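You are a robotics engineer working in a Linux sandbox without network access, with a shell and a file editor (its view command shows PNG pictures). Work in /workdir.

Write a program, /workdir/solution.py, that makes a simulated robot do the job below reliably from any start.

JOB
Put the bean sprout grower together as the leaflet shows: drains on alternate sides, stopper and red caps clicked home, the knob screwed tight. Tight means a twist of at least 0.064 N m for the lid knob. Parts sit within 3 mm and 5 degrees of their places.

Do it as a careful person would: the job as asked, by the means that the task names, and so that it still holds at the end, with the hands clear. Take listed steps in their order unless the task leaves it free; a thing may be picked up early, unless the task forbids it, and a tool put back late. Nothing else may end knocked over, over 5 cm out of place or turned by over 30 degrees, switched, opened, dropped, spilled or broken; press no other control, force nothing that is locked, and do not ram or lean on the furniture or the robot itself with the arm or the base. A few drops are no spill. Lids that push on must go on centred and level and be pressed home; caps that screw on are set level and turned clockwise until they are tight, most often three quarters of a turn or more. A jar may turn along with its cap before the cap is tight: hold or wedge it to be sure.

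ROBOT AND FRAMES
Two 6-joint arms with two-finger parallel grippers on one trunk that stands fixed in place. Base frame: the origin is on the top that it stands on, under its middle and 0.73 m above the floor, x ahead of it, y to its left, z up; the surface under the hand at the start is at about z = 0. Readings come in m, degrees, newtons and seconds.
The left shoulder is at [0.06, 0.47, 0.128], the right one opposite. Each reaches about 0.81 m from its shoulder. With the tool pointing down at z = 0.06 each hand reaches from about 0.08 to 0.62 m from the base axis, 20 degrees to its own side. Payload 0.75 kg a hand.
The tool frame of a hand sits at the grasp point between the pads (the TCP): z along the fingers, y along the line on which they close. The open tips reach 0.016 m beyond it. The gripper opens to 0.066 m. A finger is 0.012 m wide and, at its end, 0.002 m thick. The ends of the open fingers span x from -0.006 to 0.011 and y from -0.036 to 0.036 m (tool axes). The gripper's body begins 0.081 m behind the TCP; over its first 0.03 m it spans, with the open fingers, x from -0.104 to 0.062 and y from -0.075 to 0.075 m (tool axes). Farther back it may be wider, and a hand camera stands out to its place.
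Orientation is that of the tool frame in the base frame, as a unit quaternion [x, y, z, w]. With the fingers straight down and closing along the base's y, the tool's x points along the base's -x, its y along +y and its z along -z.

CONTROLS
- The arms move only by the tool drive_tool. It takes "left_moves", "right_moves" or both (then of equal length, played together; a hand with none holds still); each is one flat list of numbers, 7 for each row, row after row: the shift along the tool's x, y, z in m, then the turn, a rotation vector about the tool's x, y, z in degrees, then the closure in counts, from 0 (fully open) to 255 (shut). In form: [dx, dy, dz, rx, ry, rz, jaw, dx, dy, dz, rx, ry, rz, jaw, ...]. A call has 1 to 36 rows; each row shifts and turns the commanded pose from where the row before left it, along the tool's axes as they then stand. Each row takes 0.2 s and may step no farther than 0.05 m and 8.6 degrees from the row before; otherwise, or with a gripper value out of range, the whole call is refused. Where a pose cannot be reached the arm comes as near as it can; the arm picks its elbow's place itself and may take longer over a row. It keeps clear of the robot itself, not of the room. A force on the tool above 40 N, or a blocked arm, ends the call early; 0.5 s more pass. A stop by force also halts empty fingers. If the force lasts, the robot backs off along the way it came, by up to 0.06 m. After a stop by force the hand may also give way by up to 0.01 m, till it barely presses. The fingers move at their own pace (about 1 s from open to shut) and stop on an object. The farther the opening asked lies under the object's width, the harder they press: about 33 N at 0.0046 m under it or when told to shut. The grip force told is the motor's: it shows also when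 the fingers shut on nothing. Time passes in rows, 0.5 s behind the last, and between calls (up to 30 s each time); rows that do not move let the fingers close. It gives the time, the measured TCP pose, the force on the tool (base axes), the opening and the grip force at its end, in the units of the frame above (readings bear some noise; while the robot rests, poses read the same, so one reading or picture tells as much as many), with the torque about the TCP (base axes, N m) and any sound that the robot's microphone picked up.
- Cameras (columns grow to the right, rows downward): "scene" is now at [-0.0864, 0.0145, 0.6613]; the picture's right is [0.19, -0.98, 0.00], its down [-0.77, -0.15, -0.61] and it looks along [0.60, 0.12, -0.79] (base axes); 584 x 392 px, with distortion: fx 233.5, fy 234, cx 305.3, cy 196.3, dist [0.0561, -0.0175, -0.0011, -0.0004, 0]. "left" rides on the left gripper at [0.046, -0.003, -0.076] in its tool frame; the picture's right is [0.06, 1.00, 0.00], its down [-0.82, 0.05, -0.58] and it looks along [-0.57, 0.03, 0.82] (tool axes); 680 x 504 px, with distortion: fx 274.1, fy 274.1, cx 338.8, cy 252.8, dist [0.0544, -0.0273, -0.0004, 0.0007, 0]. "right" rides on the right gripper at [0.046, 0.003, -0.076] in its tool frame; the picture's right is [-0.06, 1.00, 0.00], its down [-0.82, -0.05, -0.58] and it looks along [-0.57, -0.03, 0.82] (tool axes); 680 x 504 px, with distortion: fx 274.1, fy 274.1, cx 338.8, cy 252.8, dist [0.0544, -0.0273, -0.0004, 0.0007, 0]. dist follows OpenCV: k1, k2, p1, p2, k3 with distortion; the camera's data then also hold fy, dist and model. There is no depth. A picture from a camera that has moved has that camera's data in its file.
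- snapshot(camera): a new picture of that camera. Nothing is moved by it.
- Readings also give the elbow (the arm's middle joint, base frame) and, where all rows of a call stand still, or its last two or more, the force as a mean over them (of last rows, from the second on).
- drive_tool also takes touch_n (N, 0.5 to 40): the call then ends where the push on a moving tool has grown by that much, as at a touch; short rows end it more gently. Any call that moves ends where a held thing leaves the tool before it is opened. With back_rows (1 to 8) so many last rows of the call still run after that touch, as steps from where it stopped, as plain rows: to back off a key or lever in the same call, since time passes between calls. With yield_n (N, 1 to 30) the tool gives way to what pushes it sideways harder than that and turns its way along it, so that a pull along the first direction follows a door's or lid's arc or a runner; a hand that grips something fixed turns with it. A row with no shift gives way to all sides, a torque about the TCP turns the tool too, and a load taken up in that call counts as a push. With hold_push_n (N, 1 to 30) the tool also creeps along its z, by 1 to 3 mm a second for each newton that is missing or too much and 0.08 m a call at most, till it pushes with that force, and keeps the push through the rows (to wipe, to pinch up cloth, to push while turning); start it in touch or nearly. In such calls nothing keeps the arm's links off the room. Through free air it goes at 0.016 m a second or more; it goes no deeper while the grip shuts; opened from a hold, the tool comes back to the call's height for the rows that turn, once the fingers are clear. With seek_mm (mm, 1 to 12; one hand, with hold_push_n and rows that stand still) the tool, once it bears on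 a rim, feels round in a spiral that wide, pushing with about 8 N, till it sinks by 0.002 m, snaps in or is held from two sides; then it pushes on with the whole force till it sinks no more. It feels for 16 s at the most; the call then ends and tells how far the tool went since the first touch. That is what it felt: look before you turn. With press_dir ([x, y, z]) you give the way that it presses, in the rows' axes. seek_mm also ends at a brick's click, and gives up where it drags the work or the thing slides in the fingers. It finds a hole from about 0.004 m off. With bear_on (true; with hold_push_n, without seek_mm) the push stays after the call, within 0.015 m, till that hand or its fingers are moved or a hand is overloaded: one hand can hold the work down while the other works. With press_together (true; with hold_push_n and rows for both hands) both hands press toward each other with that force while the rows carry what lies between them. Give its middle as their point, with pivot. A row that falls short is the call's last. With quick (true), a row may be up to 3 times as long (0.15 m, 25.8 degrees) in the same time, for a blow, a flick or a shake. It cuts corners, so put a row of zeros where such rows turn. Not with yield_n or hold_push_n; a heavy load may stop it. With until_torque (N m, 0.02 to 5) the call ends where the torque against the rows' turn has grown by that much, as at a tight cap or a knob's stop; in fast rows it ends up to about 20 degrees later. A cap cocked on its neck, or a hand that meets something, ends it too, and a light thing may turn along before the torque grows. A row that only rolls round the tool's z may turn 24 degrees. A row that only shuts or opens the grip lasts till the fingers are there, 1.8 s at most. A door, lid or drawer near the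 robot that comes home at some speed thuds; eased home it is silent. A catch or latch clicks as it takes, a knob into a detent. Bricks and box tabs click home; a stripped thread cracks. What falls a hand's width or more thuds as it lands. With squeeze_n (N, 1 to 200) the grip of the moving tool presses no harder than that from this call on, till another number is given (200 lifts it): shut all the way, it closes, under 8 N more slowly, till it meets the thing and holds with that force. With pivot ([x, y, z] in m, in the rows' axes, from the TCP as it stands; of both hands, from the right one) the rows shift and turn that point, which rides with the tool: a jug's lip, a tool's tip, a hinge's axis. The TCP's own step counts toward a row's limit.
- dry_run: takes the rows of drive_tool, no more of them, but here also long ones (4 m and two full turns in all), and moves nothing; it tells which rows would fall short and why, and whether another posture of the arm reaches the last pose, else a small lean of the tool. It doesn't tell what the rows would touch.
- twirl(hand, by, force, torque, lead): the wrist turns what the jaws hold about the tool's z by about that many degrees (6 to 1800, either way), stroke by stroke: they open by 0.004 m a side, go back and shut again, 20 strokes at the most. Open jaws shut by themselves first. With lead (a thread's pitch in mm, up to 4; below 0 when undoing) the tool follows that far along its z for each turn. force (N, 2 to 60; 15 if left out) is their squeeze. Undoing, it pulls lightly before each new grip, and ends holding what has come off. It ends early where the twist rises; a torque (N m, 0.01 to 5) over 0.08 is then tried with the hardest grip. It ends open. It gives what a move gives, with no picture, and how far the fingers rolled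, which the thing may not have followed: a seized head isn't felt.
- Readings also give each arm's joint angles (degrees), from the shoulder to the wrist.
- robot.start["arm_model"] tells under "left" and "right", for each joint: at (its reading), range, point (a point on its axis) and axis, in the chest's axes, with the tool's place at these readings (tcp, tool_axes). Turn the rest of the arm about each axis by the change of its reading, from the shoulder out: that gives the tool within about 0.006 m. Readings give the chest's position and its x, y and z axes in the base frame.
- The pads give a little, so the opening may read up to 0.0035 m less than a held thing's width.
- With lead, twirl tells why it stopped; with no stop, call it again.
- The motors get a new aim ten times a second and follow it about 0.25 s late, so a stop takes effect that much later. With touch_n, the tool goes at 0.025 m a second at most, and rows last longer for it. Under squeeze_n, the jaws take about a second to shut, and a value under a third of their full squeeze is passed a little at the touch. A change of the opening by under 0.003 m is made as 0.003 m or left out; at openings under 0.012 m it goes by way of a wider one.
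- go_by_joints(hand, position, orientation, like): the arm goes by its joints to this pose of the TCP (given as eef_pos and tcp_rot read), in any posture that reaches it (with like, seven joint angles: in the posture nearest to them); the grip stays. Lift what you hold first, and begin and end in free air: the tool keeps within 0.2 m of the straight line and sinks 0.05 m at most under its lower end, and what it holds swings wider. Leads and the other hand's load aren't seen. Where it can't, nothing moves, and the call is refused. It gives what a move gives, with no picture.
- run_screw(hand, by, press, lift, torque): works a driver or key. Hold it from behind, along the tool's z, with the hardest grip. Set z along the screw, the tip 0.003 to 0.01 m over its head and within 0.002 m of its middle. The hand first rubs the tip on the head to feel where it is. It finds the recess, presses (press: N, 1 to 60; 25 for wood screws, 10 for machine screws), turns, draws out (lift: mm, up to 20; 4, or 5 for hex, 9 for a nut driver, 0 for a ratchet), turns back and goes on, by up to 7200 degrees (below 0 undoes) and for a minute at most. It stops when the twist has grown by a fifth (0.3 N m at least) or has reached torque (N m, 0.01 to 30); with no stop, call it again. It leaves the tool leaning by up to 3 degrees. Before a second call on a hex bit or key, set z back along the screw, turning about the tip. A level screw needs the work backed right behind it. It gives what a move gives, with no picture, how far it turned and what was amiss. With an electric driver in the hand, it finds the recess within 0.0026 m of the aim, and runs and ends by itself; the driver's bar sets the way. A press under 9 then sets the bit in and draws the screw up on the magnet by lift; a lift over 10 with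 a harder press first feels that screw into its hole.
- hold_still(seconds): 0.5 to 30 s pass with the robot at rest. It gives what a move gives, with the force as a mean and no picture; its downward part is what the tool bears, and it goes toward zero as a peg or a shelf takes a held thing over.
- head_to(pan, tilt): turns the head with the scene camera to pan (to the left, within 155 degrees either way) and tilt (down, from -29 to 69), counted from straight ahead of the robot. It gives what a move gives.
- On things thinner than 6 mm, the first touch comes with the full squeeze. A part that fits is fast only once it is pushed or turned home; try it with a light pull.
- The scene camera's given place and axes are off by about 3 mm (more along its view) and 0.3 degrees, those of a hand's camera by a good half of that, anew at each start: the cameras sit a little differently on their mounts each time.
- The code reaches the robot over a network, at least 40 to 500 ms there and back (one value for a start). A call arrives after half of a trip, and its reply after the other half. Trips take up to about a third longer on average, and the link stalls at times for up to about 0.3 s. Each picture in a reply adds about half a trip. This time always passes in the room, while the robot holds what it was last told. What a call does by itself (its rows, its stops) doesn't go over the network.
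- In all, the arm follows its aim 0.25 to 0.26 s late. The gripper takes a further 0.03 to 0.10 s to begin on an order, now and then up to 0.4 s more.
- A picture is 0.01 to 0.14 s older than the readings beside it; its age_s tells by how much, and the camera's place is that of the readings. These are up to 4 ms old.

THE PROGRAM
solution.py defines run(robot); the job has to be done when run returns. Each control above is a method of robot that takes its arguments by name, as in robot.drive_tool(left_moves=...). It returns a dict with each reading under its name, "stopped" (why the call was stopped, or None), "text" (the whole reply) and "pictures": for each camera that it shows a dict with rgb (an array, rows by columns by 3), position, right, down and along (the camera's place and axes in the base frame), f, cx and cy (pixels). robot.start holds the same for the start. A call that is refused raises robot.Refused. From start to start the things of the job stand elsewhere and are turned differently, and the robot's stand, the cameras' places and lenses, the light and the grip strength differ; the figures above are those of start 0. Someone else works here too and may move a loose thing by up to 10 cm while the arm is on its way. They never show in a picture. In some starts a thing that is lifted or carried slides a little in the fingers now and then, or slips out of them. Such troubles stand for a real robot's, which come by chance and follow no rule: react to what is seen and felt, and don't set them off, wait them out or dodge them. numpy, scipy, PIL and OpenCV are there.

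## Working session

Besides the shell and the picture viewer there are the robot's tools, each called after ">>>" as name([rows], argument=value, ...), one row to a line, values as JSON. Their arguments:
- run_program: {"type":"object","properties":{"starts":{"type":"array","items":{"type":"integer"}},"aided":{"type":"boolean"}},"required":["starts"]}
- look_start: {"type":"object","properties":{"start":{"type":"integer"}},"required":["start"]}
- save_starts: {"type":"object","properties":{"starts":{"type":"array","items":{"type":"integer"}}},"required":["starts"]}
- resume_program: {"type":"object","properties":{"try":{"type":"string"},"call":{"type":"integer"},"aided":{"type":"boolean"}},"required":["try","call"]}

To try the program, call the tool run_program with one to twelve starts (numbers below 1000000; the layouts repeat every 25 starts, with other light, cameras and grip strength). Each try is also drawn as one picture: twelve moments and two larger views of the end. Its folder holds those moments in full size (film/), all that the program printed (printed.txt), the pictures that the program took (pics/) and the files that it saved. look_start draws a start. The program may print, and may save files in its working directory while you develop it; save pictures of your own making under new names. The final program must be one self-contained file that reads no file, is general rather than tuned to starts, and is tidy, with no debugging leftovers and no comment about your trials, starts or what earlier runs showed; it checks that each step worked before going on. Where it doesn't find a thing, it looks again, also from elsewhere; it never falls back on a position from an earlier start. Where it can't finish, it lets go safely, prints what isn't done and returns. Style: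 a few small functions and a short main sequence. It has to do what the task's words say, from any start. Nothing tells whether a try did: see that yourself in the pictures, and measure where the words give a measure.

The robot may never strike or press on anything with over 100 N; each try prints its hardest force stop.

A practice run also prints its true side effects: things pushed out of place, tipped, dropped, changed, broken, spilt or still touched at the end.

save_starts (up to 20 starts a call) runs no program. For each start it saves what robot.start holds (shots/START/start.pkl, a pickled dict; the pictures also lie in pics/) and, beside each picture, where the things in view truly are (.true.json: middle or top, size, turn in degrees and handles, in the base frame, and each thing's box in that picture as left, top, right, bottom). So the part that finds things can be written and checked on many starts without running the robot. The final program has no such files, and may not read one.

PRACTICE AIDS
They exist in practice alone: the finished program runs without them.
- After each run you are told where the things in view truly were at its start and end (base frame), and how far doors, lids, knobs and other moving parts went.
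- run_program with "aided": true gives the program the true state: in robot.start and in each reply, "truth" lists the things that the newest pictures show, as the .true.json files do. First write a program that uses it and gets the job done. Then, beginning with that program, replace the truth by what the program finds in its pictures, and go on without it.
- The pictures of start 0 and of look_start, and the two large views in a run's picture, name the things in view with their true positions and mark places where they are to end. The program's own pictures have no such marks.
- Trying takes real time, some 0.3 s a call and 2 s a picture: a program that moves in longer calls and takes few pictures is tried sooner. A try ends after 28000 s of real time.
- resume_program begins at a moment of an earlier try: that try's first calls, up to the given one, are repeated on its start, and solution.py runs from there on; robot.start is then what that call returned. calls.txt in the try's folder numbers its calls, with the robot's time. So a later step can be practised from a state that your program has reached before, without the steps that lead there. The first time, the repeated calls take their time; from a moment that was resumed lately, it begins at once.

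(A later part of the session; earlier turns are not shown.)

```bash
cd /workdir; grep -n "=====\|TROUBLE" runs/023_start118/notes.txt | cut -c1-60 | tr '\n' ';'; echo; dev/nt 023 118 '===== green' 2 62
```

```text
22:===== stopper 33;51:===== green tray 62;81:===== mesh 88;101:===== cap 110;119:===== green tray 130;144:===== mesh 153;167:===== cap 177;187:===== green tray 204;265:  TROUBLE the green tray does not go in 275;355:  TROUBLE the green tray does not go in 370;410:===== mesh 429;432:===== cap 453;456:===== blue tray 488;482:===== cap 512;486:  TROUBLE the left arm has not got there (stopped in row;535:  TROUBLE the cap is not to be seen 550;572:  TROUBLE the cap is not to be seen 580;609:  TROUBLE the cap is not to be seen 610;646:  TROUBLE the cap is not to be seen 640;
===== green tray 130;plan 20.0 left [126.7 152.5 0. 0. 0. -70.1] grip 90.0 0.0 place 180.0; travel left 10 cost 0.0; find green tray [-1.1 0.6 0.5 0 0.0 0.0] sh 1.0 n 154; pipe marks {0: 93, 90: 13, 180: 16, 270: 13};plan 20.0 left [126.9 153.8 0.5 0.0 0.0 -70.1] grip 90.0 0.0 place 180.0; travel left 8 cost 0.0; find green tray [0.6 -0.3 1.1 0 -0.1 0.1] sh 0.8 n 126; at grip [0.0 1.1 0.4 -0.1 0.0 -0.0]; closed 2.2; travel left 33 cost 0.0; travel right 8 cost 0.0; find green tray [0.6 -1.4 -0.9 -0.2 -0.3 0.2] sh 0.9 n 123; travel left 5 cost 0.0; find green tray [-2.0 2.0 -0.9 0.4 -0.4 0.2] sh 0.8 n 153; aim [-4.8 1.7 0 0.2 -0.3 0.2] gap 4.2; aim [-2.2 -0.2 0 0 0.2 0.2] gap 3.7; aim [0.6 -0.1 0. 0.0 -0.2 0.1] gap 3.2; find green tray [-0.5 0.0 0.2 0.0 0.3 0.0] sh 0.8 n 165; landing [0.0 -0.1 0. 0.0 0.0 0.2] <292 41 118 yaw 92 tilt 1>; find green tray [0.2 -0.3 -0.7 -0.8 1.2 -0.2] sh 0.7 n 84; sunk [0.4 -0.1 -0.1 -0.6 0.7 -0.2] [0.2 0.1 0.6 0.2 -0.5 0.0] <291 41 109 yaw 92 tilt 0>; find green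 tray [0.5 0.2 0.8 0.1 -0.3 -0.0] sh 0.8 n 106; sits [0.5 0.2 0.8 0.1 -0.3 -0.0] <291 41 109 yaw 92 tilt 0>; travel right 8 cost 0.0;===== mesh 153;plan 22.0 right [369.4 -165.8 0. 0. 0. -83.4] grip 0.0 10.0 place 0.0; travel left 18 cost 0.0; travel right 20 cost 0.0; find mesh [-1.4 0.4 0.9 0.0 -0.1 0.0] sh 0.9 n 77; at grip [-0.7 1.1 -1.3 -0.3 0.2 -0.0]; closed 4.8; travel right 23 cost 0.0; travel left 9 cost 0.0; find green tray [0.8 -1.6 -1.4 0.1 0.2 -0.1] sh 0.6 n 86; travel right 7 cost 0.0; find mesh [1.2 -0.1 -1.1 0.0 0.6 -0.3] sh 0.7 n 82; aim [2.1 2.0 -0.5 0.0 0.8 -0.2] gap 2.7; aim [-1.2 -1.1 0.3 -0.9 1.6 -0.9] gap -0.7; aim [2.9 3.6 -0.7 0.0 0 0.4] gap 1.3; aim [1.8 2.9 -0.4 0.0 0 0.2] gap 1.7; aim [-1.4 -2.0 0.3 -0.9 0.5 -0.3] gap 0.8; find mesh [0 0.2 0.1 0 -0.1 0.1] sh 0.7 n 82; landing [-0.6 -0.3 0.1 -0.5 0.3 -0.3] <292 42 157 yaw 91 tilt 14>; down [0.1 0.2 1.7 0 -0.1 -0.1]; find mesh [-2.3 -0.6 0.6 -0.4 -1.5 0.3] sh 0.8 n 52; sits [-2.3 -0.6 0.6 -0.4 -1.5 0.3] <291 41 107 yaw 91 tilt 0>; travel left 9 cost 0.0;===== cap 177;plan 14.2 left [407.9 75.1 0. 0 0 -90.] grip 119.9 10.0 place 59.99999999999999; travel right 11 cost 0.0; travel left 13 cost 0.0; find cap [-0.3 -1. 0 0.1 0.0 0.] sh 0.9 n 67; at grip [1.3 0.0 1.1 -0.4 -0.1 0.1]; closed 16.7; travel left 21 cost 0.0; find cap [-1.8 1.3 -0.1 0.2 0.8 0.] sh 0.8 n 50; find green tray [0.1 0.0 0.9 -0.2 0.1 0.0] sh 0.6 n 84; find green tray [0 0.4 1.3 0 0.2 -0.2] sh 0.6 n 72; aim [-1.4 0.0 0 -0.1 0.3 0.1] gap 6.2; aim [-0.3 0.3 0 -0.2 0.1 0.2] gap 4.6; landing [-0.3 0.3 0 -0.2 0.1 0.2] <290 76 128 yaw 133 tilt 1> <291 40 109 yaw 91 tilt 0>;
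```

```bash
cd /workdir; wc -l src/*.py; ls runs | tail -30
```

```text
   62 src/a_geometry.py
  158 src/b_shapes.py
  298 src/c_vision.py
  142 src/d_kinematics.py
  207 src/e_arm.py
  203 src/f_bench.py
  147 src/g_job.py
  312 src/h_place.py
 1529 total
015_start4
016_start4
017_start0
017_start12
017_start20
017_start4
018_start0
018_start1
018_start12
018_start2
018_start20
018_start4
018_start7
018_start9
019_start1
020_start1
021_start1
022_start1
023_start100
023_start103
023_start105
023_start106
023_start107
023_start108
023_start110
023_start111
023_start113
023_start114
023_start117
023_start118
```

```bash
cd /workdir; cat src/a_geometry.py src/b_shapes.py
```

```text
"""Puts the bean sprout grower together. Lengths are in mm and angles in degrees."""
import contextlib
import itertools

import cv2
import numpy as np
from scipy.optimize import least_squares
from scipy.spatial.transform import Rotation

inv, norm = np.linalg.inv, np.linalg.norm


# ---------------------------------------------------------------- poses

def pose(x=0.0, y=0.0, z=0.0, rx=0.0, ry=0.0, rz=0.0):
    """The 4 x 4 matrix of a shift and a rotation vector."""
    T = np.eye(4)
    T[:3, :3] = cv2.Rodrigues(np.radians([rx, ry, rz]))[0]
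    T[:3, 3] = x, y, z
    return T


def vector(T):
    """The shift and the rotation vector of a pose."""
    return np.r_[T[:3, 3], Rotation.from_matrix(T[:3, :3]).as_rotvec(degrees=True)]


def carry(T, points):
    return points @ T[:3, :3].T + T[:3, 3]


def carry_balls(T, balls):
    return np.c_[carry(T, balls[:, :3]), balls[:, 3]]


def yaw_of(T):
    return np.degrees(np.arctan2(T[1, 0] - T[0, 1], T[0, 0] + T[1, 1]))


def tilt_of(T):
    return np.degrees(np.arccos(np.clip(T[2, 2], -1, 1)))


def level(T, z=0.0):
    """The pose set upright at a height."""
    return pose(T[0, 3], T[1, 3], z, rz=yaw_of(T))


def facing(T):
    """A square part's pose, counted so that its x points to the robot's right."""
    return T @ pose(rz=90 * round((-90 - yaw_of(T)) / 90))


def apart(A, B):
    """The distance of two poses over the table."""
    return norm(A[:2, 3] - B[:2, 3])


def wrap(angle, period=360):
    return (angle + period / 2) % period - period / 2


# ---------------------------------------------------------------- shapes

class Sweep:
    """A profile of (offset, height) corners, swept round a rounded rectangle."""

    def __init__(self, half, radius, profile, centre=(0, 0)):
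        self.core = np.ones(2) * half - radius
        self.radius, self.centre = radius, np.array(centre, float)
        self.profile = np.array(profile, float)
        step = np.diff(self.profile, axis=0)
        self.faces = np.c_[step[:, 1], -step[:, 0]] / norm(step, axis=1)[:, None]

    def offset(self, P):
        d = abs(P[..., :2] - self.centre) - self.core
        return norm(np.maximum(d, 0), axis=-1) + np.minimum(d.max(-1), 0) - self.radius

    def distance(self, P):
        """How far points are from it; all that lies under its walls counts as solid."""
        offset, top = self.offset(P), self.profile[:, 1].max()
        if self.profile[-1, 1] < top:
            offset = np.maximum(offset, self.profile[-2, 0] - offset)
        d = np.stack([offset, P[..., 2] - top], -1)
        return norm(np.maximum(d, 0), axis=-1) + np.minimum(d.max(-1), 0)

    def inside(self, P):
        offset = self.offset(P)
        hit = np.zeros(offset.shape, bool)
        for (o0, z0), (o1, z1) in zip(self.profile, self.profile[1:]):
            if z0 != z1:
                t = (P[..., 2] - z0) / (z1 - z0)
                hit ^= (t >= 0) & (t < 1) & (offset < o0 + t * (o1 - o0))
        return hit

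    def outline(self):
        """Points of the rectangle's core and the outward normals there."""
        points, normals = [], []
        for k in range(4):
            out = np.array([np.cos(k * np.pi / 2), np.sin(k * np.pi / 2)])
            along = np.array([-out[1], out[0]])
            reach, length = self.core[k % 2], self.core[1 - k % 2]
            count = int(length / 2.2)
            for t in (np.arange(count) + 0.5) / max(count, 1) * 2 - 1:
                points.append(out * reach + along * length * t)
                normals.append(out)
            count = min(int(self.radius), 4) if length else min(int(2 * self.radius), 14)
            for a in (np.arange(count) + 0.5) / max(count, 1) * np.pi / 2:
                points.append(out * reach + along * length)
                normals.append(out * np.cos(a) + along * np.sin(a))
        return np.array(points) + self.centre, np.array(normals)

    def rings(self):
        """For each convex corner of the profile: its points and the normals of both faces."""
        core, out = self.outline()
        ones = np.ones(len(core))
        for (offset, z), a, b in zip(self.profile[1:], self.faces, self.faces[1:]):
            if a[0] * b[1] - a[1] * b[0] > 0:
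                yield (np.c_[core + out * (self.radius + offset), z * ones],
                       np.c_[out * a[0], a[1] * ones], np.c_[out * b[0], b[1] * ones],
                       np.c_[-out[:, 1], out[:, 0], 0 * ones],
                       ones * (min(a[0], b[0]) >= 0))

    def flanks(self, eye):
        """The upright outlines of the rounded corners as seen from the eye."""
        walls = [(a, b) for a, b in zip(self.profile, self.profile[1:])
                 if a[0] == b[0] and b[1] > a[1] + 2]
        for signs in itertools.product((-1, 1), repeat=2):
            axis = self.centre + self.core * signs
            view = eye[:2] - axis
            for ((offset, z0), (_, z1)), side in itertools.product(walls, (-1, 1)):
                radius = self.radius + offset
                angle = np.arctan2(view[1], view[0]) + side * np.arccos(min(1, radius / norm(view)))
                out = np.array([np.cos(angle), np.sin(angle)])
                if norm(view) > 1.3 * radius and min(out * signs) > 0:
                    for z in np.linspace(z0, z1, 4 + int((z1 - z0) / 4))[1:-1]:
                        yield (*(axis + out * radius), z, 0, 0, 1, *-out, 0, 2)


class Shape:
    """A kind of part, with its origin under its middle and its x toward the drain or notch."""

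    def __init__(self, name, colour, half, height, sweeps, handle=(), hole=(), rim=9):
        self.name, self.colour, self.half, self.height = name, colour, half, height
        self.sweeps, self.handle, self.rim, self.round = sweeps, list(handle), rim, half < 20
        self.reach = np.hypot(1.42 * half, height) + 3
        self.waist = np.mean([sweep.profile[:, 1].max() for sweep in sweeps]) * 0.6
        rings = [np.concatenate(column) for column in zip(*(r for s in sweeps for r in s.rings()))]
        points, a, b = rings[:3]
        free = ~self.inside(points + 0.5 * (a - b)) & ~self.inside(points + 0.5 * (b - a))
        holes = [(*ring, outer + 1) for sweep in hole for *ring, outer in sweep.rings()]
        rings = [[column[free] for column in rings]] + holes
        self.ring = [np.concatenate(column) for column in zip(*rings)]
        spread = [0] if self.round else np.linspace(20 - half, half - 20, 4)
        self.balls = np.array([(x, y, 18, 20) for x in spread for y in spread], float)

    def inside(self, P):
        return np.any([sweep.inside(P) for sweep in self.sweeps + self.handle], axis=0)

    def distance(self, P):
        return np.min([sweep.distance(P) for sweep in self.sweeps + self.handle], axis=0)

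    def edges(self, eye):
        """Rows of point, tangent, way to the lit side and rank: 0 crease, 1 inner and 2 outer contour."""
        points, a, b, tangent, outer = self.ring
        view = (eye - points) / norm(eye - points, axis=1)[:, None]
        fa, fb = (a * view).sum(1), (b * view).sum(1)
        contour = fa * fb < 0
        crease = (np.minimum(fa, fb) > 0.15) & (a[:, 2] > 0.99) & (abs(b[:, 2]) < 0.01)
        inward = np.where(contour[:, None], -(a + b), -b)
        rows = np.c_[points, tangent, inward, (1 + outer) * contour][contour | crease]
        flanks = [row for sweep in self.sweeps for row in sweep.flanks(eye)]
        return np.vstack([rows] + flanks)


def block(z0, z1, bevel=0.0):
    """The profile of a plain block, with a bevel round its top."""
    top = [(0, z1 - bevel), (-bevel, z1)] if bevel else [(0, z1)]
    return [(-1, z0), (0, z0)] + top + [(-bevel - 1, z1)]


def tray_shape(name, colour):
    shell = Sweep(62, 12, [(-4, 0), (-4, 7), (0, 7), (0, 44), (-3, 44), (-3, 8), (-4, 8)])
    return Shape(name, colour, 62, 44, [shell], rim=3)


PIPE_X, FLOOR, NESTING = 36.0, 8.0, 6.0
BASIN = Shape("basin", "cream", 68, 55, [
    Sweep(68, 18, [(-1, 0), (0, 0), (0, 55), (-8.7, 55), (-8.7, 12.6), (-10, 12.6)])],
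    hole=[Sweep(9, 9, [(1, 12.6), (0, 12.6), (0, 3)])])
GREEN = tray_shape("green tray", "green")
BLUE = tray_shape("blue tray", "blue")
TRAYS = GREEN, BLUE
MESH = Shape("mesh", "white", 56, 24, [
    Sweep((39, 56), 0, block(0, 5.3), (-17, 0)),
    Sweep((17, 21.5), 0, block(0, 5.3), (39, 34.5)),
    Sweep((17, 21.5), 0, block(0, 5.3), (39, -34.5))], handle=[Sweep((18, 3.5), 0, block(5, 25))])
LID = Shape("lid", "green", 62, 36, [
    Sweep(62, 12, [(-4, 0), (-4, 6), (0, 6), (0, 10), (-2, 12), (-3, 12)])],
    handle=[Sweep(13, 13, block(12, 25)), Sweep(5, 5, block(24, 37))])
CAP = Shape("cap", "red", 9, 24, [Sweep(9, 9, block(0, 24, 2.5))])
KNOB = Shape("knob", "wood", 15, 25, [Sweep(15, 15, block(0, 25, 3))])
STOPPER = Shape("stopper", "black", 14, 34, [
    Sweep(7, 7, block(0, 8.5)), Sweep(14, 14, block(8.5, 12)), Sweep(6.5, 6.5, block(12, 34, 1.5))], rim=0)


class Fingers:
    """The room that a hand's fingers and body take, in its tool frame, with a margin."""
    reach = 175

    def __init__(self, width):
        self.width = width

    def inside(self, P):
        depth, y = 17 - P[..., 2], abs(P[..., 1]) - self.width / 2
        body = (depth > 98) & (abs(P[..., 0] + 20) < 83) & (abs(P[..., 1]) < 75)
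        return body | ((depth > 0) & (depth < 100) & (abs(P[..., 0]) < np.minimum(7 + 0.3 * depth, 26))
                       & (y > 0.08 * depth) & (y < 3.5 + 0.45 * depth))
```

```bash
cd /workdir; cat src/c_vision.py src/d_kinematics.py
```

```text
# ---------------------------------------------------------------- vision


TABLE_RGB = np.array([0.70, 0.55, 0.36], np.float32)
TINTS = {"white": lambda r, g, b: np.minimum(r, b),
         "cream": lambda r, g, b: np.minimum(r, b),
         "green": lambda r, g, b: 2.5 * np.maximum(g - np.maximum(0.9 * r, b), -0.03),
         "blue": lambda r, g, b: 2 * np.maximum(b - np.maximum(0.8 * r, 0.9 * g), -0.05),
         "red": lambda r, g, b: np.maximum(r - 1.3 * g, -0.03),
         "wood": lambda r, g, b: np.maximum(6 * (r - 1.1 * g - 0.26 * b) / (r + g + b + 0.2), -0.1),
         "black": lambda r, g, b: 2 * np.maximum(b - 0.8 * r - 0.25 * g, -0.19)}
HUES = {"white": lambda r, g, b: (b > 0.62 * r) & (r > 0.95 * g) & (r > 0.33),
        "cream": lambda r, g, b: (b > 0.565 * r) & (b < 0.8 * r) & (r > g) & (r > 0.3),
        "green": lambda r, g, b: (g > 1.1 * r) & (g > 1.15 * b),
        "blue": lambda r, g, b: (b > 1.2 * r) & (b > 1.1 * g) & (b > 0.1),
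        "red": lambda r, g, b: (r > 1.75 * g) & (r > 0.2),
        "wood": lambda r, g, b: (r > 1.36 * g) & (r < 1.7 * g) & (r > 0.25),
        "black": lambda r, g, b: (g < 0.27) & (b > (0.35 + 1.5 * g) * r) & (b < 1.35 * r) & (r > 0.9 * g)}


class Picture:
    """A picture whose colours are balanced on the table, and where it was taken from."""

    def __init__(self, shot, place, gains):
        self.shot, self.place = shot, place
        self.rgb = shot["rgb"].astype(np.float32) / 255 * gains
        self.smooth = cv2.GaussianBlur(self.rgb, (0, 0), 0.7)
        self.size = np.array(self.rgb.shape[1::-1])
        self.tints = {}

    def project(self, P):
        """The pixels of points given in the camera's frame."""
        shot = self.shot
        z = np.maximum(P[..., 2], 1)
        x, y = P[..., 0] / z, P[..., 1] / z
        k1, k2, p1, p2 = shot["dist"][:4]
        r = np.minimum(x * x + y * y, 2.6)
        d = 1 + k1 * r + k2 * r * r
        return np.stack([shot["f"] * (x * d + 2 * p1 * x * y + p2 * (r + 2 * x * x)) + shot["cx"],
                         shot["fy"] * (y * d + p1 * (r + 2 * y * y) + 2 * p2 * x * y) + shot["cy"]], -1)

    def pixels(self, P):
        return self.project(carry(inv(self.place), P))

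    def shows(self, uv, margin=4):
        return ((uv > margin) & (uv < self.size - 1 - margin)).all(-1)

    def tint(self, colour, closing=1):
        """An image that is high where a colour is well lit, with holes up to a size closed."""
        if (colour, closing) not in self.tints:
            image = TINTS[colour](*cv2.split(self.smooth))
            disc = cv2.getStructuringElement(cv2.MORPH_ELLIPSE, (closing, closing))
            self.tints[colour, closing] = cv2.morphologyEx(image, cv2.MORPH_CLOSE, disc)
        return self.tints[colour, closing]

    def has(self, colour, uv):
        """Whether the pixels are of a colour."""
        return HUES[colour](*np.moveaxis(sample(self.smooth, uv), -1, 0))


def sample(image, uv):
    flat = uv.reshape(-1, uv.shape[-2], 2).astype(np.float32)
    values = cv2.remap(image, flat, None, cv2.INTER_LINEAR, borderMode=cv2.BORDER_REPLICATE)
    return values.reshape(uv.shape[:-1] + image.shape[2:])


def camera_place(shot):
    """Where the robot reckons that a picture was taken from."""
    T = pose(*np.multiply(shot["position"], 1000))
    T[:3, :3] = Rotation.from_matrix(np.c_[shot["right"], shot["down"], shot["along"]]).as_matrix()
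    return T


def table_gains(shot):
    """The channel gains that give the table its usual colour."""
    picture = Picture(shot, camera_place(shot), 1)
    uv = picture.pixels(np.mgrid[80:500:6, -400:400:6, 0:1].reshape(3, -1).T)
    rgb = sample(picture.rgb, uv[picture.shows(uv)]) + 0.01
    wooden = (rgb[:, 0] > 1.25 * rgb[:, 2]) & (rgb[:, 0] > rgb[:, 1]) & (rgb[:, 0] < 1.7 * rgb[:, 1])
    return TABLE_RGB / np.median(rgb[wooden], axis=0)


def hidden(points, eye, solids):
    """Which points have one of the (shape, pose) solids between them and the eye."""
    length = norm(eye - points, axis=1)
    way = (eye - points) / length[:, None]
    hit = np.zeros(len(points), bool)
    for shape, T in solids:
        nearest, reach = ((T[:3, 3] - points) * way).sum(1), shape.reach
        near = (norm(np.cross(T[:3, 3] - points, way), axis=1) < reach) & (nearest > -reach) & ~hit
        if near.any():
            steps = np.maximum(nearest[near] - reach, 1.5)[:, None] + np.arange(0, 2 * reach, 2.5)
            steps = np.minimum(steps, length[near, None] - 10)
            path = points[near, None] + way[near, None] * steps[..., None]
            hit[near] = shape.inside(carry(inv(T), path)).any(1)
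    return hit


def seen_edges(picture, shape, T, solids):
    """A part's edge points in view, their pixels' normals toward its lit side and the outer ones."""
    eye, view = picture.place[:3, 3], inv(picture.place) @ T
    own_eye = carry(inv(T), eye)
    rows = shape.edges(own_eye)
    points, tangent, inward, rank = rows[:, :3], rows[:, 3:6], rows[:, 6:9], rows[:, 9]
    uv = picture.project(carry(view, points))
    along = picture.project(carry(view, points + 0.1 * tangent)) - uv
    normal = np.c_[along[:, 1], -along[:, 0]] / (norm(along, axis=1)[:, None] + 1e-9)
    normal *= np.sign(((picture.project(carry(view, points + 0.1 * inward)) - uv) * normal).sum(1))[:, None]
    keep = picture.shows(uv) & (carry(view, points)[:, 2] > 30)
    keep &= (rank == 2) | (shape.rim * scale_at(picture, T) > 3.5 - 1.2 * rank)
    keep[keep] = ~hidden(carry(T, (points - 0.3 * inward)[keep]), eye, [(shape, T)] + solids)
    if shape is STOPPER:
        beside = points - inward
        beyond = beside + 50 * (beside - own_eye) / norm(beside - own_eye, axis=1)[:, None]
        keep &= ~hidden(beyond, own_eye, [(shape, np.eye(4))])
    return points[keep], normal[keep], rank[keep] == 2


def scale_at(picture, T):
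    """Pixels per mm at a pose."""
    return picture.shot["f"] / max((inv(picture.place) @ T)[2, 3], 40)


def tint_for(picture, shape, T):
    closing = 2 * int(4.5 * scale_at(picture, T) + 0.5) + 1 if shape is MESH else 1
    return picture.tint(shape.colour, closing)


def shifted(points, steps):
    """The points under each of many poses, given as vectors."""
    turns = Rotation.from_rotvec(steps[:, 3:], degrees=True).as_matrix()
    return points @ turns.transpose(0, 2, 1) + steps[:, None, :3]


def contrast(image, uv, normal, width):
    """How clearly the image steps up across each point, from -1 to 1."""
    if width > 1.5:
        image = cv2.blur(image, (2 * int(width * 0.7) + 1,) * 2)
    step = sample(image, uv + width * normal) - sample(image, uv - width * normal)
    if image.ndim == 3:
        step = norm(step, axis=-1)
    return step / (abs(step) + 0.1)


def anneal(score, spread, reach):
    """The best of random steps within a spread, drawn ever closer; reach is their size in pixels."""
    random = np.random.default_rng(0)
    best, size = np.zeros((1, 6)), 1.0
    while True:
        steps = best[random.integers(len(best), size=500)] + size * random.normal(size=(500, 6))
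        steps = np.r_[best, steps]
        values = score(steps * spread, max(1.5, 0.6 * size * reach)) - 0.002 * (steps ** 2).sum(1)
        best = steps[np.argsort(-values)[:12]]
        size *= 0.6
        if size * reach < 0.6:
            return best[0] * spread


def align(picture, parts, frame, spread, solids):
    """The move, within a spread about a frame, that lays the parts' outlines on the picture's."""
    outlines, reach = [], 0
    for shape, T in parts:
        points, normal, outer = seen_edges(picture, shape, T, solids)
        if outer.sum() >= 10:
            points = carry(inv(frame) @ T, points)
            outlines.append((tint_for(picture, shape, T), points, normal))
            if shape is not MESH:
                outlines.append((picture.smooth, points, normal))
            lever = np.radians(max(spread[3:])) * norm(points, axis=1).mean()
            reach = max(reach, scale_at(picture, T) * max(*spread[:3], lever))
    if not outlines:
        return np.eye(4)
    view = inv(picture.place) @ frame

    def score(steps, width):
        values = []
        for image, points, normal in outlines:
            use = slice(None, None, 1 + len(points) * len(outlines) // 150)
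            uv = picture.project(carry(view, shifted(points[use], steps)))
            values.append(contrast(image, uv, normal[use], width))
        return np.hstack(values).mean(1)

    return frame @ pose(*anneal(score, spread, reach)) @ inv(frame)


def slopes_across(image, uv, normal, reach):
    """The image's slope along each normal, every half pixel within a reach."""
    line = uv[:, None] + np.arange(-reach - 1, reach + 1.01, 0.5)[:, None] * normal[:, None]
    along = np.c_[-normal[:, 1], normal[:, 0]][:, None]
    values = sum(sample(image, line + k * along) for k in (-1, 0, 1)) / 3
    return values[:, 2:] - values[:, :-2]


def find_steps(picture, shape, T, edges, reach, sharp=False):
    """How far along its normal each edge point finds its step in the picture, and how strong that is."""
    points, normal, outer = edges
    uv = picture.pixels(carry(T, points))
    if sharp and shape is not MESH:
        slope = norm(slopes_across(picture.smooth, uv, normal, reach), axis=2)
    else:
        slope = slopes_across(tint_for(picture, shape, T), uv, normal, reach)
    d = np.arange(-reach, reach + 0.01, 0.5)
    a, b, c = slope[:, :-2], slope[:, 1:-1], slope[:, 2:]
    peaks = b * (b >= a) * (b > c) * np.exp(-0.5 * (d / reach) ** 2)
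    i, k = np.arange(len(uv)), peaks.argmax(1)
    bend = np.minimum(a - 2 * b + c, -1e-6)
    return d[k] + 0.25 * np.clip((a - c) / bend, -2, 2)[i, k], peaks[i, k]


class Fit:
    """A part's pose as a picture shows it.

    share is the part of its edges in view that agree, count their number, and score how well
    edges and colour together bear it out."""

    def __init__(self, T, cov, share=0.0, count=0, score=0.0):
        self.T, self.cov, self.share, self.count, self.score = T, cov, share, count, score


def refine(picture, shape, T, prior, spread, solids):
    """Fits a part's edges to a fraction of a pixel, starting at T and keeping near the prior."""
    pull = np.diag(np.r_[spread, 0.2] ** -2.0)
    for k, reach in enumerate((max(3, 1.5 * scale_at(picture, T)), 2, 2, 1.5, 1.5)):
        if k in (0, 2):
            edges = points, normal, outer = seen_edges(picture, shape, T, solids)
        if outer.sum() < 10:
            return Fit(prior, np.diag(spread ** 2))
        offset, strength = find_steps(picture, shape, T, edges, reach, sharp=k > 1)
        uv = picture.project(carry(inv(picture.place) @ T, shifted(points, 0.01 * np.eye(7, 6, -1))))
        slopes = np.c_[((uv[1:] - uv[0]) * normal).sum(2).T * 100, np.ones(len(points))]
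        trust = np.clip(strength / 0.04, 0, 1) ** 2 / 0.6 ** 2
        away, step = np.r_[vector(inv(prior) @ T), 0], np.zeros(7)
        for _ in range(5):
            weighted = slopes.T * trust / (1 + ((offset - slopes @ step) / (0.4 * reach)) ** 2) ** 2
            step = np.linalg.solve(weighted @ slopes + pull, weighted @ offset - pull @ away)
        T = T @ pose(*step[:6])
    crisp = (abs(offset) < 0.8) & (strength > 0.04)
    offset, strength = find_steps(picture, shape, T, edges, 1.5)
    agree = (abs(offset) < 1.2) & (strength > 0.012) | crisp & (shape is not MESH)
    uv, normal = picture.pixels(carry(T, points[outer])), normal[outer]
    score = (agree.mean() * contrast(tint_for(picture, shape, T), uv, normal, 1.5).mean()
             * picture.has(shape.colour, uv + normal * max(2, 2 * scale_at(picture, T))).mean())
    return Fit(T, inv(weighted @ slopes + pull)[:6, :6], agree.mean(), agree.sum(), score)


def locate(picture, shape, prior, spread, solids=()):
    """Finds a part near a prior pose; spread is the doubt about it along and about its axes."""
    spread, solids = np.array(spread, float), list(solids)
    T = align(picture, [(shape, prior)], prior, spread, solids) @ prior
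    return refine(picture, shape, T, prior, spread, solids)


def blobs(picture, shape, z, count=6):
    """The likeliest places for a part of this size and colour that stands at a height."""
    step, half = (2 if shape.round else 4), shape.half
    grid = np.moveaxis(np.mgrid[-20:600:step, -600:600:step, 0:1][..., 0], 0, -1) + [0, 0, z + shape.waist]
    uv = picture.pixels(grid)
    top_view = (picture.has(shape.colour, uv) & picture.shows(uv)).astype(np.float32)
    x, y = np.mgrid[-28:29, -28:29] * step
    yaws, scores = np.radians(np.arange(0, 90, 90 if shape.round else 10)), []
    for c, s in zip(np.cos(yaws), np.sin(yaws)):
        out = (np.hypot(x, y) if shape.round else np.maximum(abs(c * x + s * y), abs(c * y - s * x))) - half
        inner, outer = (out > -25) & (out < 0), (out > 6) & (out < 18)
        scores.append(cv2.filter2D(top_view, -1, inner / inner.sum() - outer / outer.sum()))
    best = np.max(scores, axis=0)
    for _ in range(count):
        i, j = np.unravel_index(best.argmax(), best.shape)
        if best[i, j] > 0.2:
            yield pose(*grid[i, j, :2], z, rz=np.degrees(yaws[np.argmax([score[i, j] for score in scores])]))
        best[norm(grid - grid[i, j], axis=2) < 1.3 * half + 4] = 0


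def search(picture, shape, solids, z=0.0):
    """All parts of a kind that the picture shows standing at a height, the clearest first."""
    spread = (4, 4, 0.7, 0.3, 0.3, 0.1) if shape.round else (8, 8, 2, 0.3, 0.3, 6)
    turns = (0, 90, 180, 270) if shape is MESH else (0,)
    fits = [max((locate(picture, shape, T @ pose(rz=turn), spread, solids) for turn in turns),
                key=lambda fit: fit.score) for T in blobs(picture, shape, z)]
    clear = [fit for fit in fits if fit.score > 0.22 and fit.count > (30 if shape.round else 60)]
    return sorted(clear, key=lambda fit: -fit.score)


def pipe_turn(picture, shape, T, solids):
    """The quarter turn that brings a tray's x axis onto its drain pipe, if one spot stands out."""
    grey = np.log(picture.smooth.sum(2) + 0.15)
    detail = abs(grey - cv2.GaussianBlur(grey, (0, 0), max(1.5, 2 * scale_at(picture, T))))
    marks = {}
    for turn in (0, 90, 180, 270):
        pipe = T @ pose(rz=turn) @ pose(PIPE_X)
        top = carry(pipe, np.mgrid[-4:5, -4:5, 21:25:3].reshape(3, -1).T)
        room = carry(pipe, np.mgrid[-7:8:7, -7:8:7, 21:22].reshape(3, -1).T)
        if not hidden(room, picture.place[:3, 3], [(shape, T)] + solids).any():
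            marks[turn] = sample(detail, picture.pixels(top)).mean()
    note("  pipe marks", {k: int(v * 1000) for k, v in marks.items()})
    ranked = sorted(marks, key=marks.get, reverse=True)
    if len(ranked) > 2 and marks[ranked[0]] > max(0.035, 1.6 * marks[ranked[1]]):
        return ranked[0]
    return None
# ---------------------------------------------------------------- kinematics and calibration

SHOULDERS = {"left": np.array([60, 470, 128.0]), "right": np.array([60, -470, 128.0])}
UPPER_ARM, FOREARM, HAND = np.array([60, 0, 300.0]), 300.0, 200.0
TOOL_AXES = np.array([[0, 0, 1.0], [0, 1, 0], [-1, 0, 0]])


def spin(axis, angle):
    c, s = np.cos(np.radians(angle)), np.sin(np.radians(angle))
    i, j = (axis + 1) % 3, (axis + 2) % 3
    R = np.eye(3)
    R[i, i], R[i, j], R[j, i], R[j, j] = c, -s, s, c
    return R


def forward(side, joints):
    """The tool's pose at these joint angles."""
    R = spin(2, joints[0]) @ spin(1, joints[1])
    elbow = SHOULDERS[side] + R @ UPPER_ARM
    R = R @ spin(1, joints[2] - 90)
    wrist = elbow + FOREARM * R[:, 0]
    R = R @ spin(0, joints[3]) @ spin(1, joints[4]) @ spin(0, joints[5])
    T = np.eye(4)
    T[:3, :3], T[:3, 3] = R @ TOOL_AXES, wrist + HAND * R[:, 0]
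    return T


def backward(side, T):
    """The joint angles, with the elbow up, that bring the tool to a pose or as near as can be."""
    w = T[:3, 3] - HAND * T[:3, 2] - SHOULDERS[side]
    upper, span, crook = norm(UPPER_ARM), norm(w), np.arctan2(UPPER_ARM[0], UPPER_ARM[2])
    lift = np.arccos(np.clip((upper ** 2 + span ** 2 - FOREARM ** 2) / (2 * upper * span), -1, 1))
    bend = np.arccos(np.clip((upper ** 2 + FOREARM ** 2 - span ** 2) / (2 * upper * FOREARM), -1, 1))
    waist, shoulder, elbow = np.degrees([np.arctan2(w[1], w[0]),
                                         np.arctan2(norm(w[:2]), w[2]) - lift - crook,
                                         np.pi - bend + crook])
    M = (spin(2, waist) @ spin(1, shoulder + elbow - 90)).T @ T[:3, :3] @ TOOL_AXES.T
    wrist = np.arctan2(M[1, 0], -M[2, 0]), np.arccos(np.clip(M[0, 0], -1, 1)), np.arctan2(M[0, 1], M[0, 2])
    return np.r_[waist, shoulder, elbow, np.degrees(wrist)]


def tool_reading(reply, side):
    T = pose(*np.multiply(reply[side + "_eef_pos"], 1000))
    T[:3, :3] = Rotation.from_quat(reply[side + "_tcp_rot"]).as_matrix()
    return T


class Camera:
    """The scene camera, which truly sits a little off its given place."""
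    doubt = np.array([4, 4, 6, 0.4, 0.4, 0.4])

    def __init__(self, robot, name):
        self.robot, self.name = robot, name
        self.gains = table_gains(robot.start["pictures"][name])
        self.errors = np.zeros(len(self.doubt))

    def true_place(self, given, errors):
        return given @ pose(*errors)

    def picture(self, shot=None):
        shot = shot or self.robot.snapshot(camera=self.name)["pictures"][self.name]
        return Picture(shot, self.true_place(camera_place(shot), self.errors), self.gains)


class HandCamera(Camera):
    """A hand's camera. Its errors are the arm's: of the joints, of the base and of the tool."""
    doubt = np.array([3, 3, 3, 3, 3, 3, 6, 6, 6, 2, 2, 2, 0.2, 0.2, 0.2])

    def __init__(self, robot, name):
        super().__init__(robot, name)
        self.mount = inv(tool_reading(robot.start, name)) @ camera_place(robot.start["pictures"][name])

    def true_place(self, given, errors):
        joints = backward(self.name, given @ inv(self.mount)) + errors[:6]
        return pose(*errors[6:9]) @ forward(self.name, joints) @ pose(*errors[9:]) @ self.mount

    def true_tool(self, joints):
        """Where the fingers truly are when the joints read so."""
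        return pose(*self.errors[6:9]) @ forward(self.name, joints + self.errors[:6])

    def joints_for(self, T):
        return backward(self.name, pose(*-self.errors[6:9]) @ T) - self.errors[:6]


class Part:
    """A part, its pose as last seen and the height of what it stands on."""

    def __init__(self, shape, T):
        self.shape, self.T, self.z = shape, T if shape is MESH else facing(T), 0.0
        self.home, self.drain_known = self.T, False


class Sighting:
    """A part on the table as one picture shows it, for the calibration."""

    def __init__(self, camera, picture, part, fit):
        self.camera, self.part, self.given = camera, part, camera_place(picture.shot)
        self.view = inv(picture.place) @ fit.T
        floor = np.diag([0.6, 0.6, 0.8, 0.5, 0.5, 0.25]) ** 2 * max(1, norm(self.view[:3, 3]) / 220) ** 2
        self.weight = inv(np.linalg.cholesky(4 * fit.cov + floor))


def calibrate(sightings):
    """Adjusts the cameras' errors and the parts' places on the table till the sightings agree."""
    cameras = list(dict.fromkeys(s.camera for s in sightings))
    parts = list(dict.fromkeys(s.part for s in sightings))
    starts = [c.errors for c in cameras] + [np.r_[p.T[:2, 3], yaw_of(p.T)] for p in parts]
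    cuts = np.cumsum([len(values) for values in starts])[:-1]

    def misses(x):
        values = dict(zip(cameras + parts, np.split(x, cuts)))
        back = {p: inv(pose(*values[p][:2], rz=values[p][2])) for p in parts}
        places, out = {}, [values[c] / c.doubt for c in cameras]
        for s in sightings:
            key = s.given.tobytes()
            if key not in places:
                places[key] = s.camera.true_place(s.given, values[s.camera])
            miss = s.weight @ vector(back[s.part] @ places[key] @ s.view)
            out.append(miss / (1 + miss @ miss / 16) ** 0.25)
        return np.concatenate(out)

    found = np.split(least_squares(misses, np.concatenate(starts), max_nfev=8, ftol=1e-3).x, cuts)
    for camera, errors in zip(cameras, found):
        camera.errors = errors
    for part, (x, y, yaw) in zip(parts, found[len(cameras):]):
        part.T = pose(x, y, rz=yaw)


def sight_parts(camera, picture, parts, spread, solids):
    """Sightings of the square parts, in a picture whose place is in doubt by a spread."""
    square = [p for p in parts if not p.shape.round]
    move = align(picture, [(p.shape, p.T) for p in square], picture.place, np.array(spread), solids)
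    picture.place = inv(move) @ picture.place
    solids = [(shape, inv(move) @ T) for shape, T in solids]
    for part in square:
        others = solids + [(p.shape, p.T) for p in square if p is not part]
        fit = locate(picture, part.shape, part.T, (4, 4, 4, 2, 2, 2), others)
        down = picture.place[2, 3] / norm((picture.place - part.T)[:3, 3])
        if fit.share > 0.7 and fit.count > 50 and down > 0.45:
            yield Sighting(camera, picture, part, fit)
```

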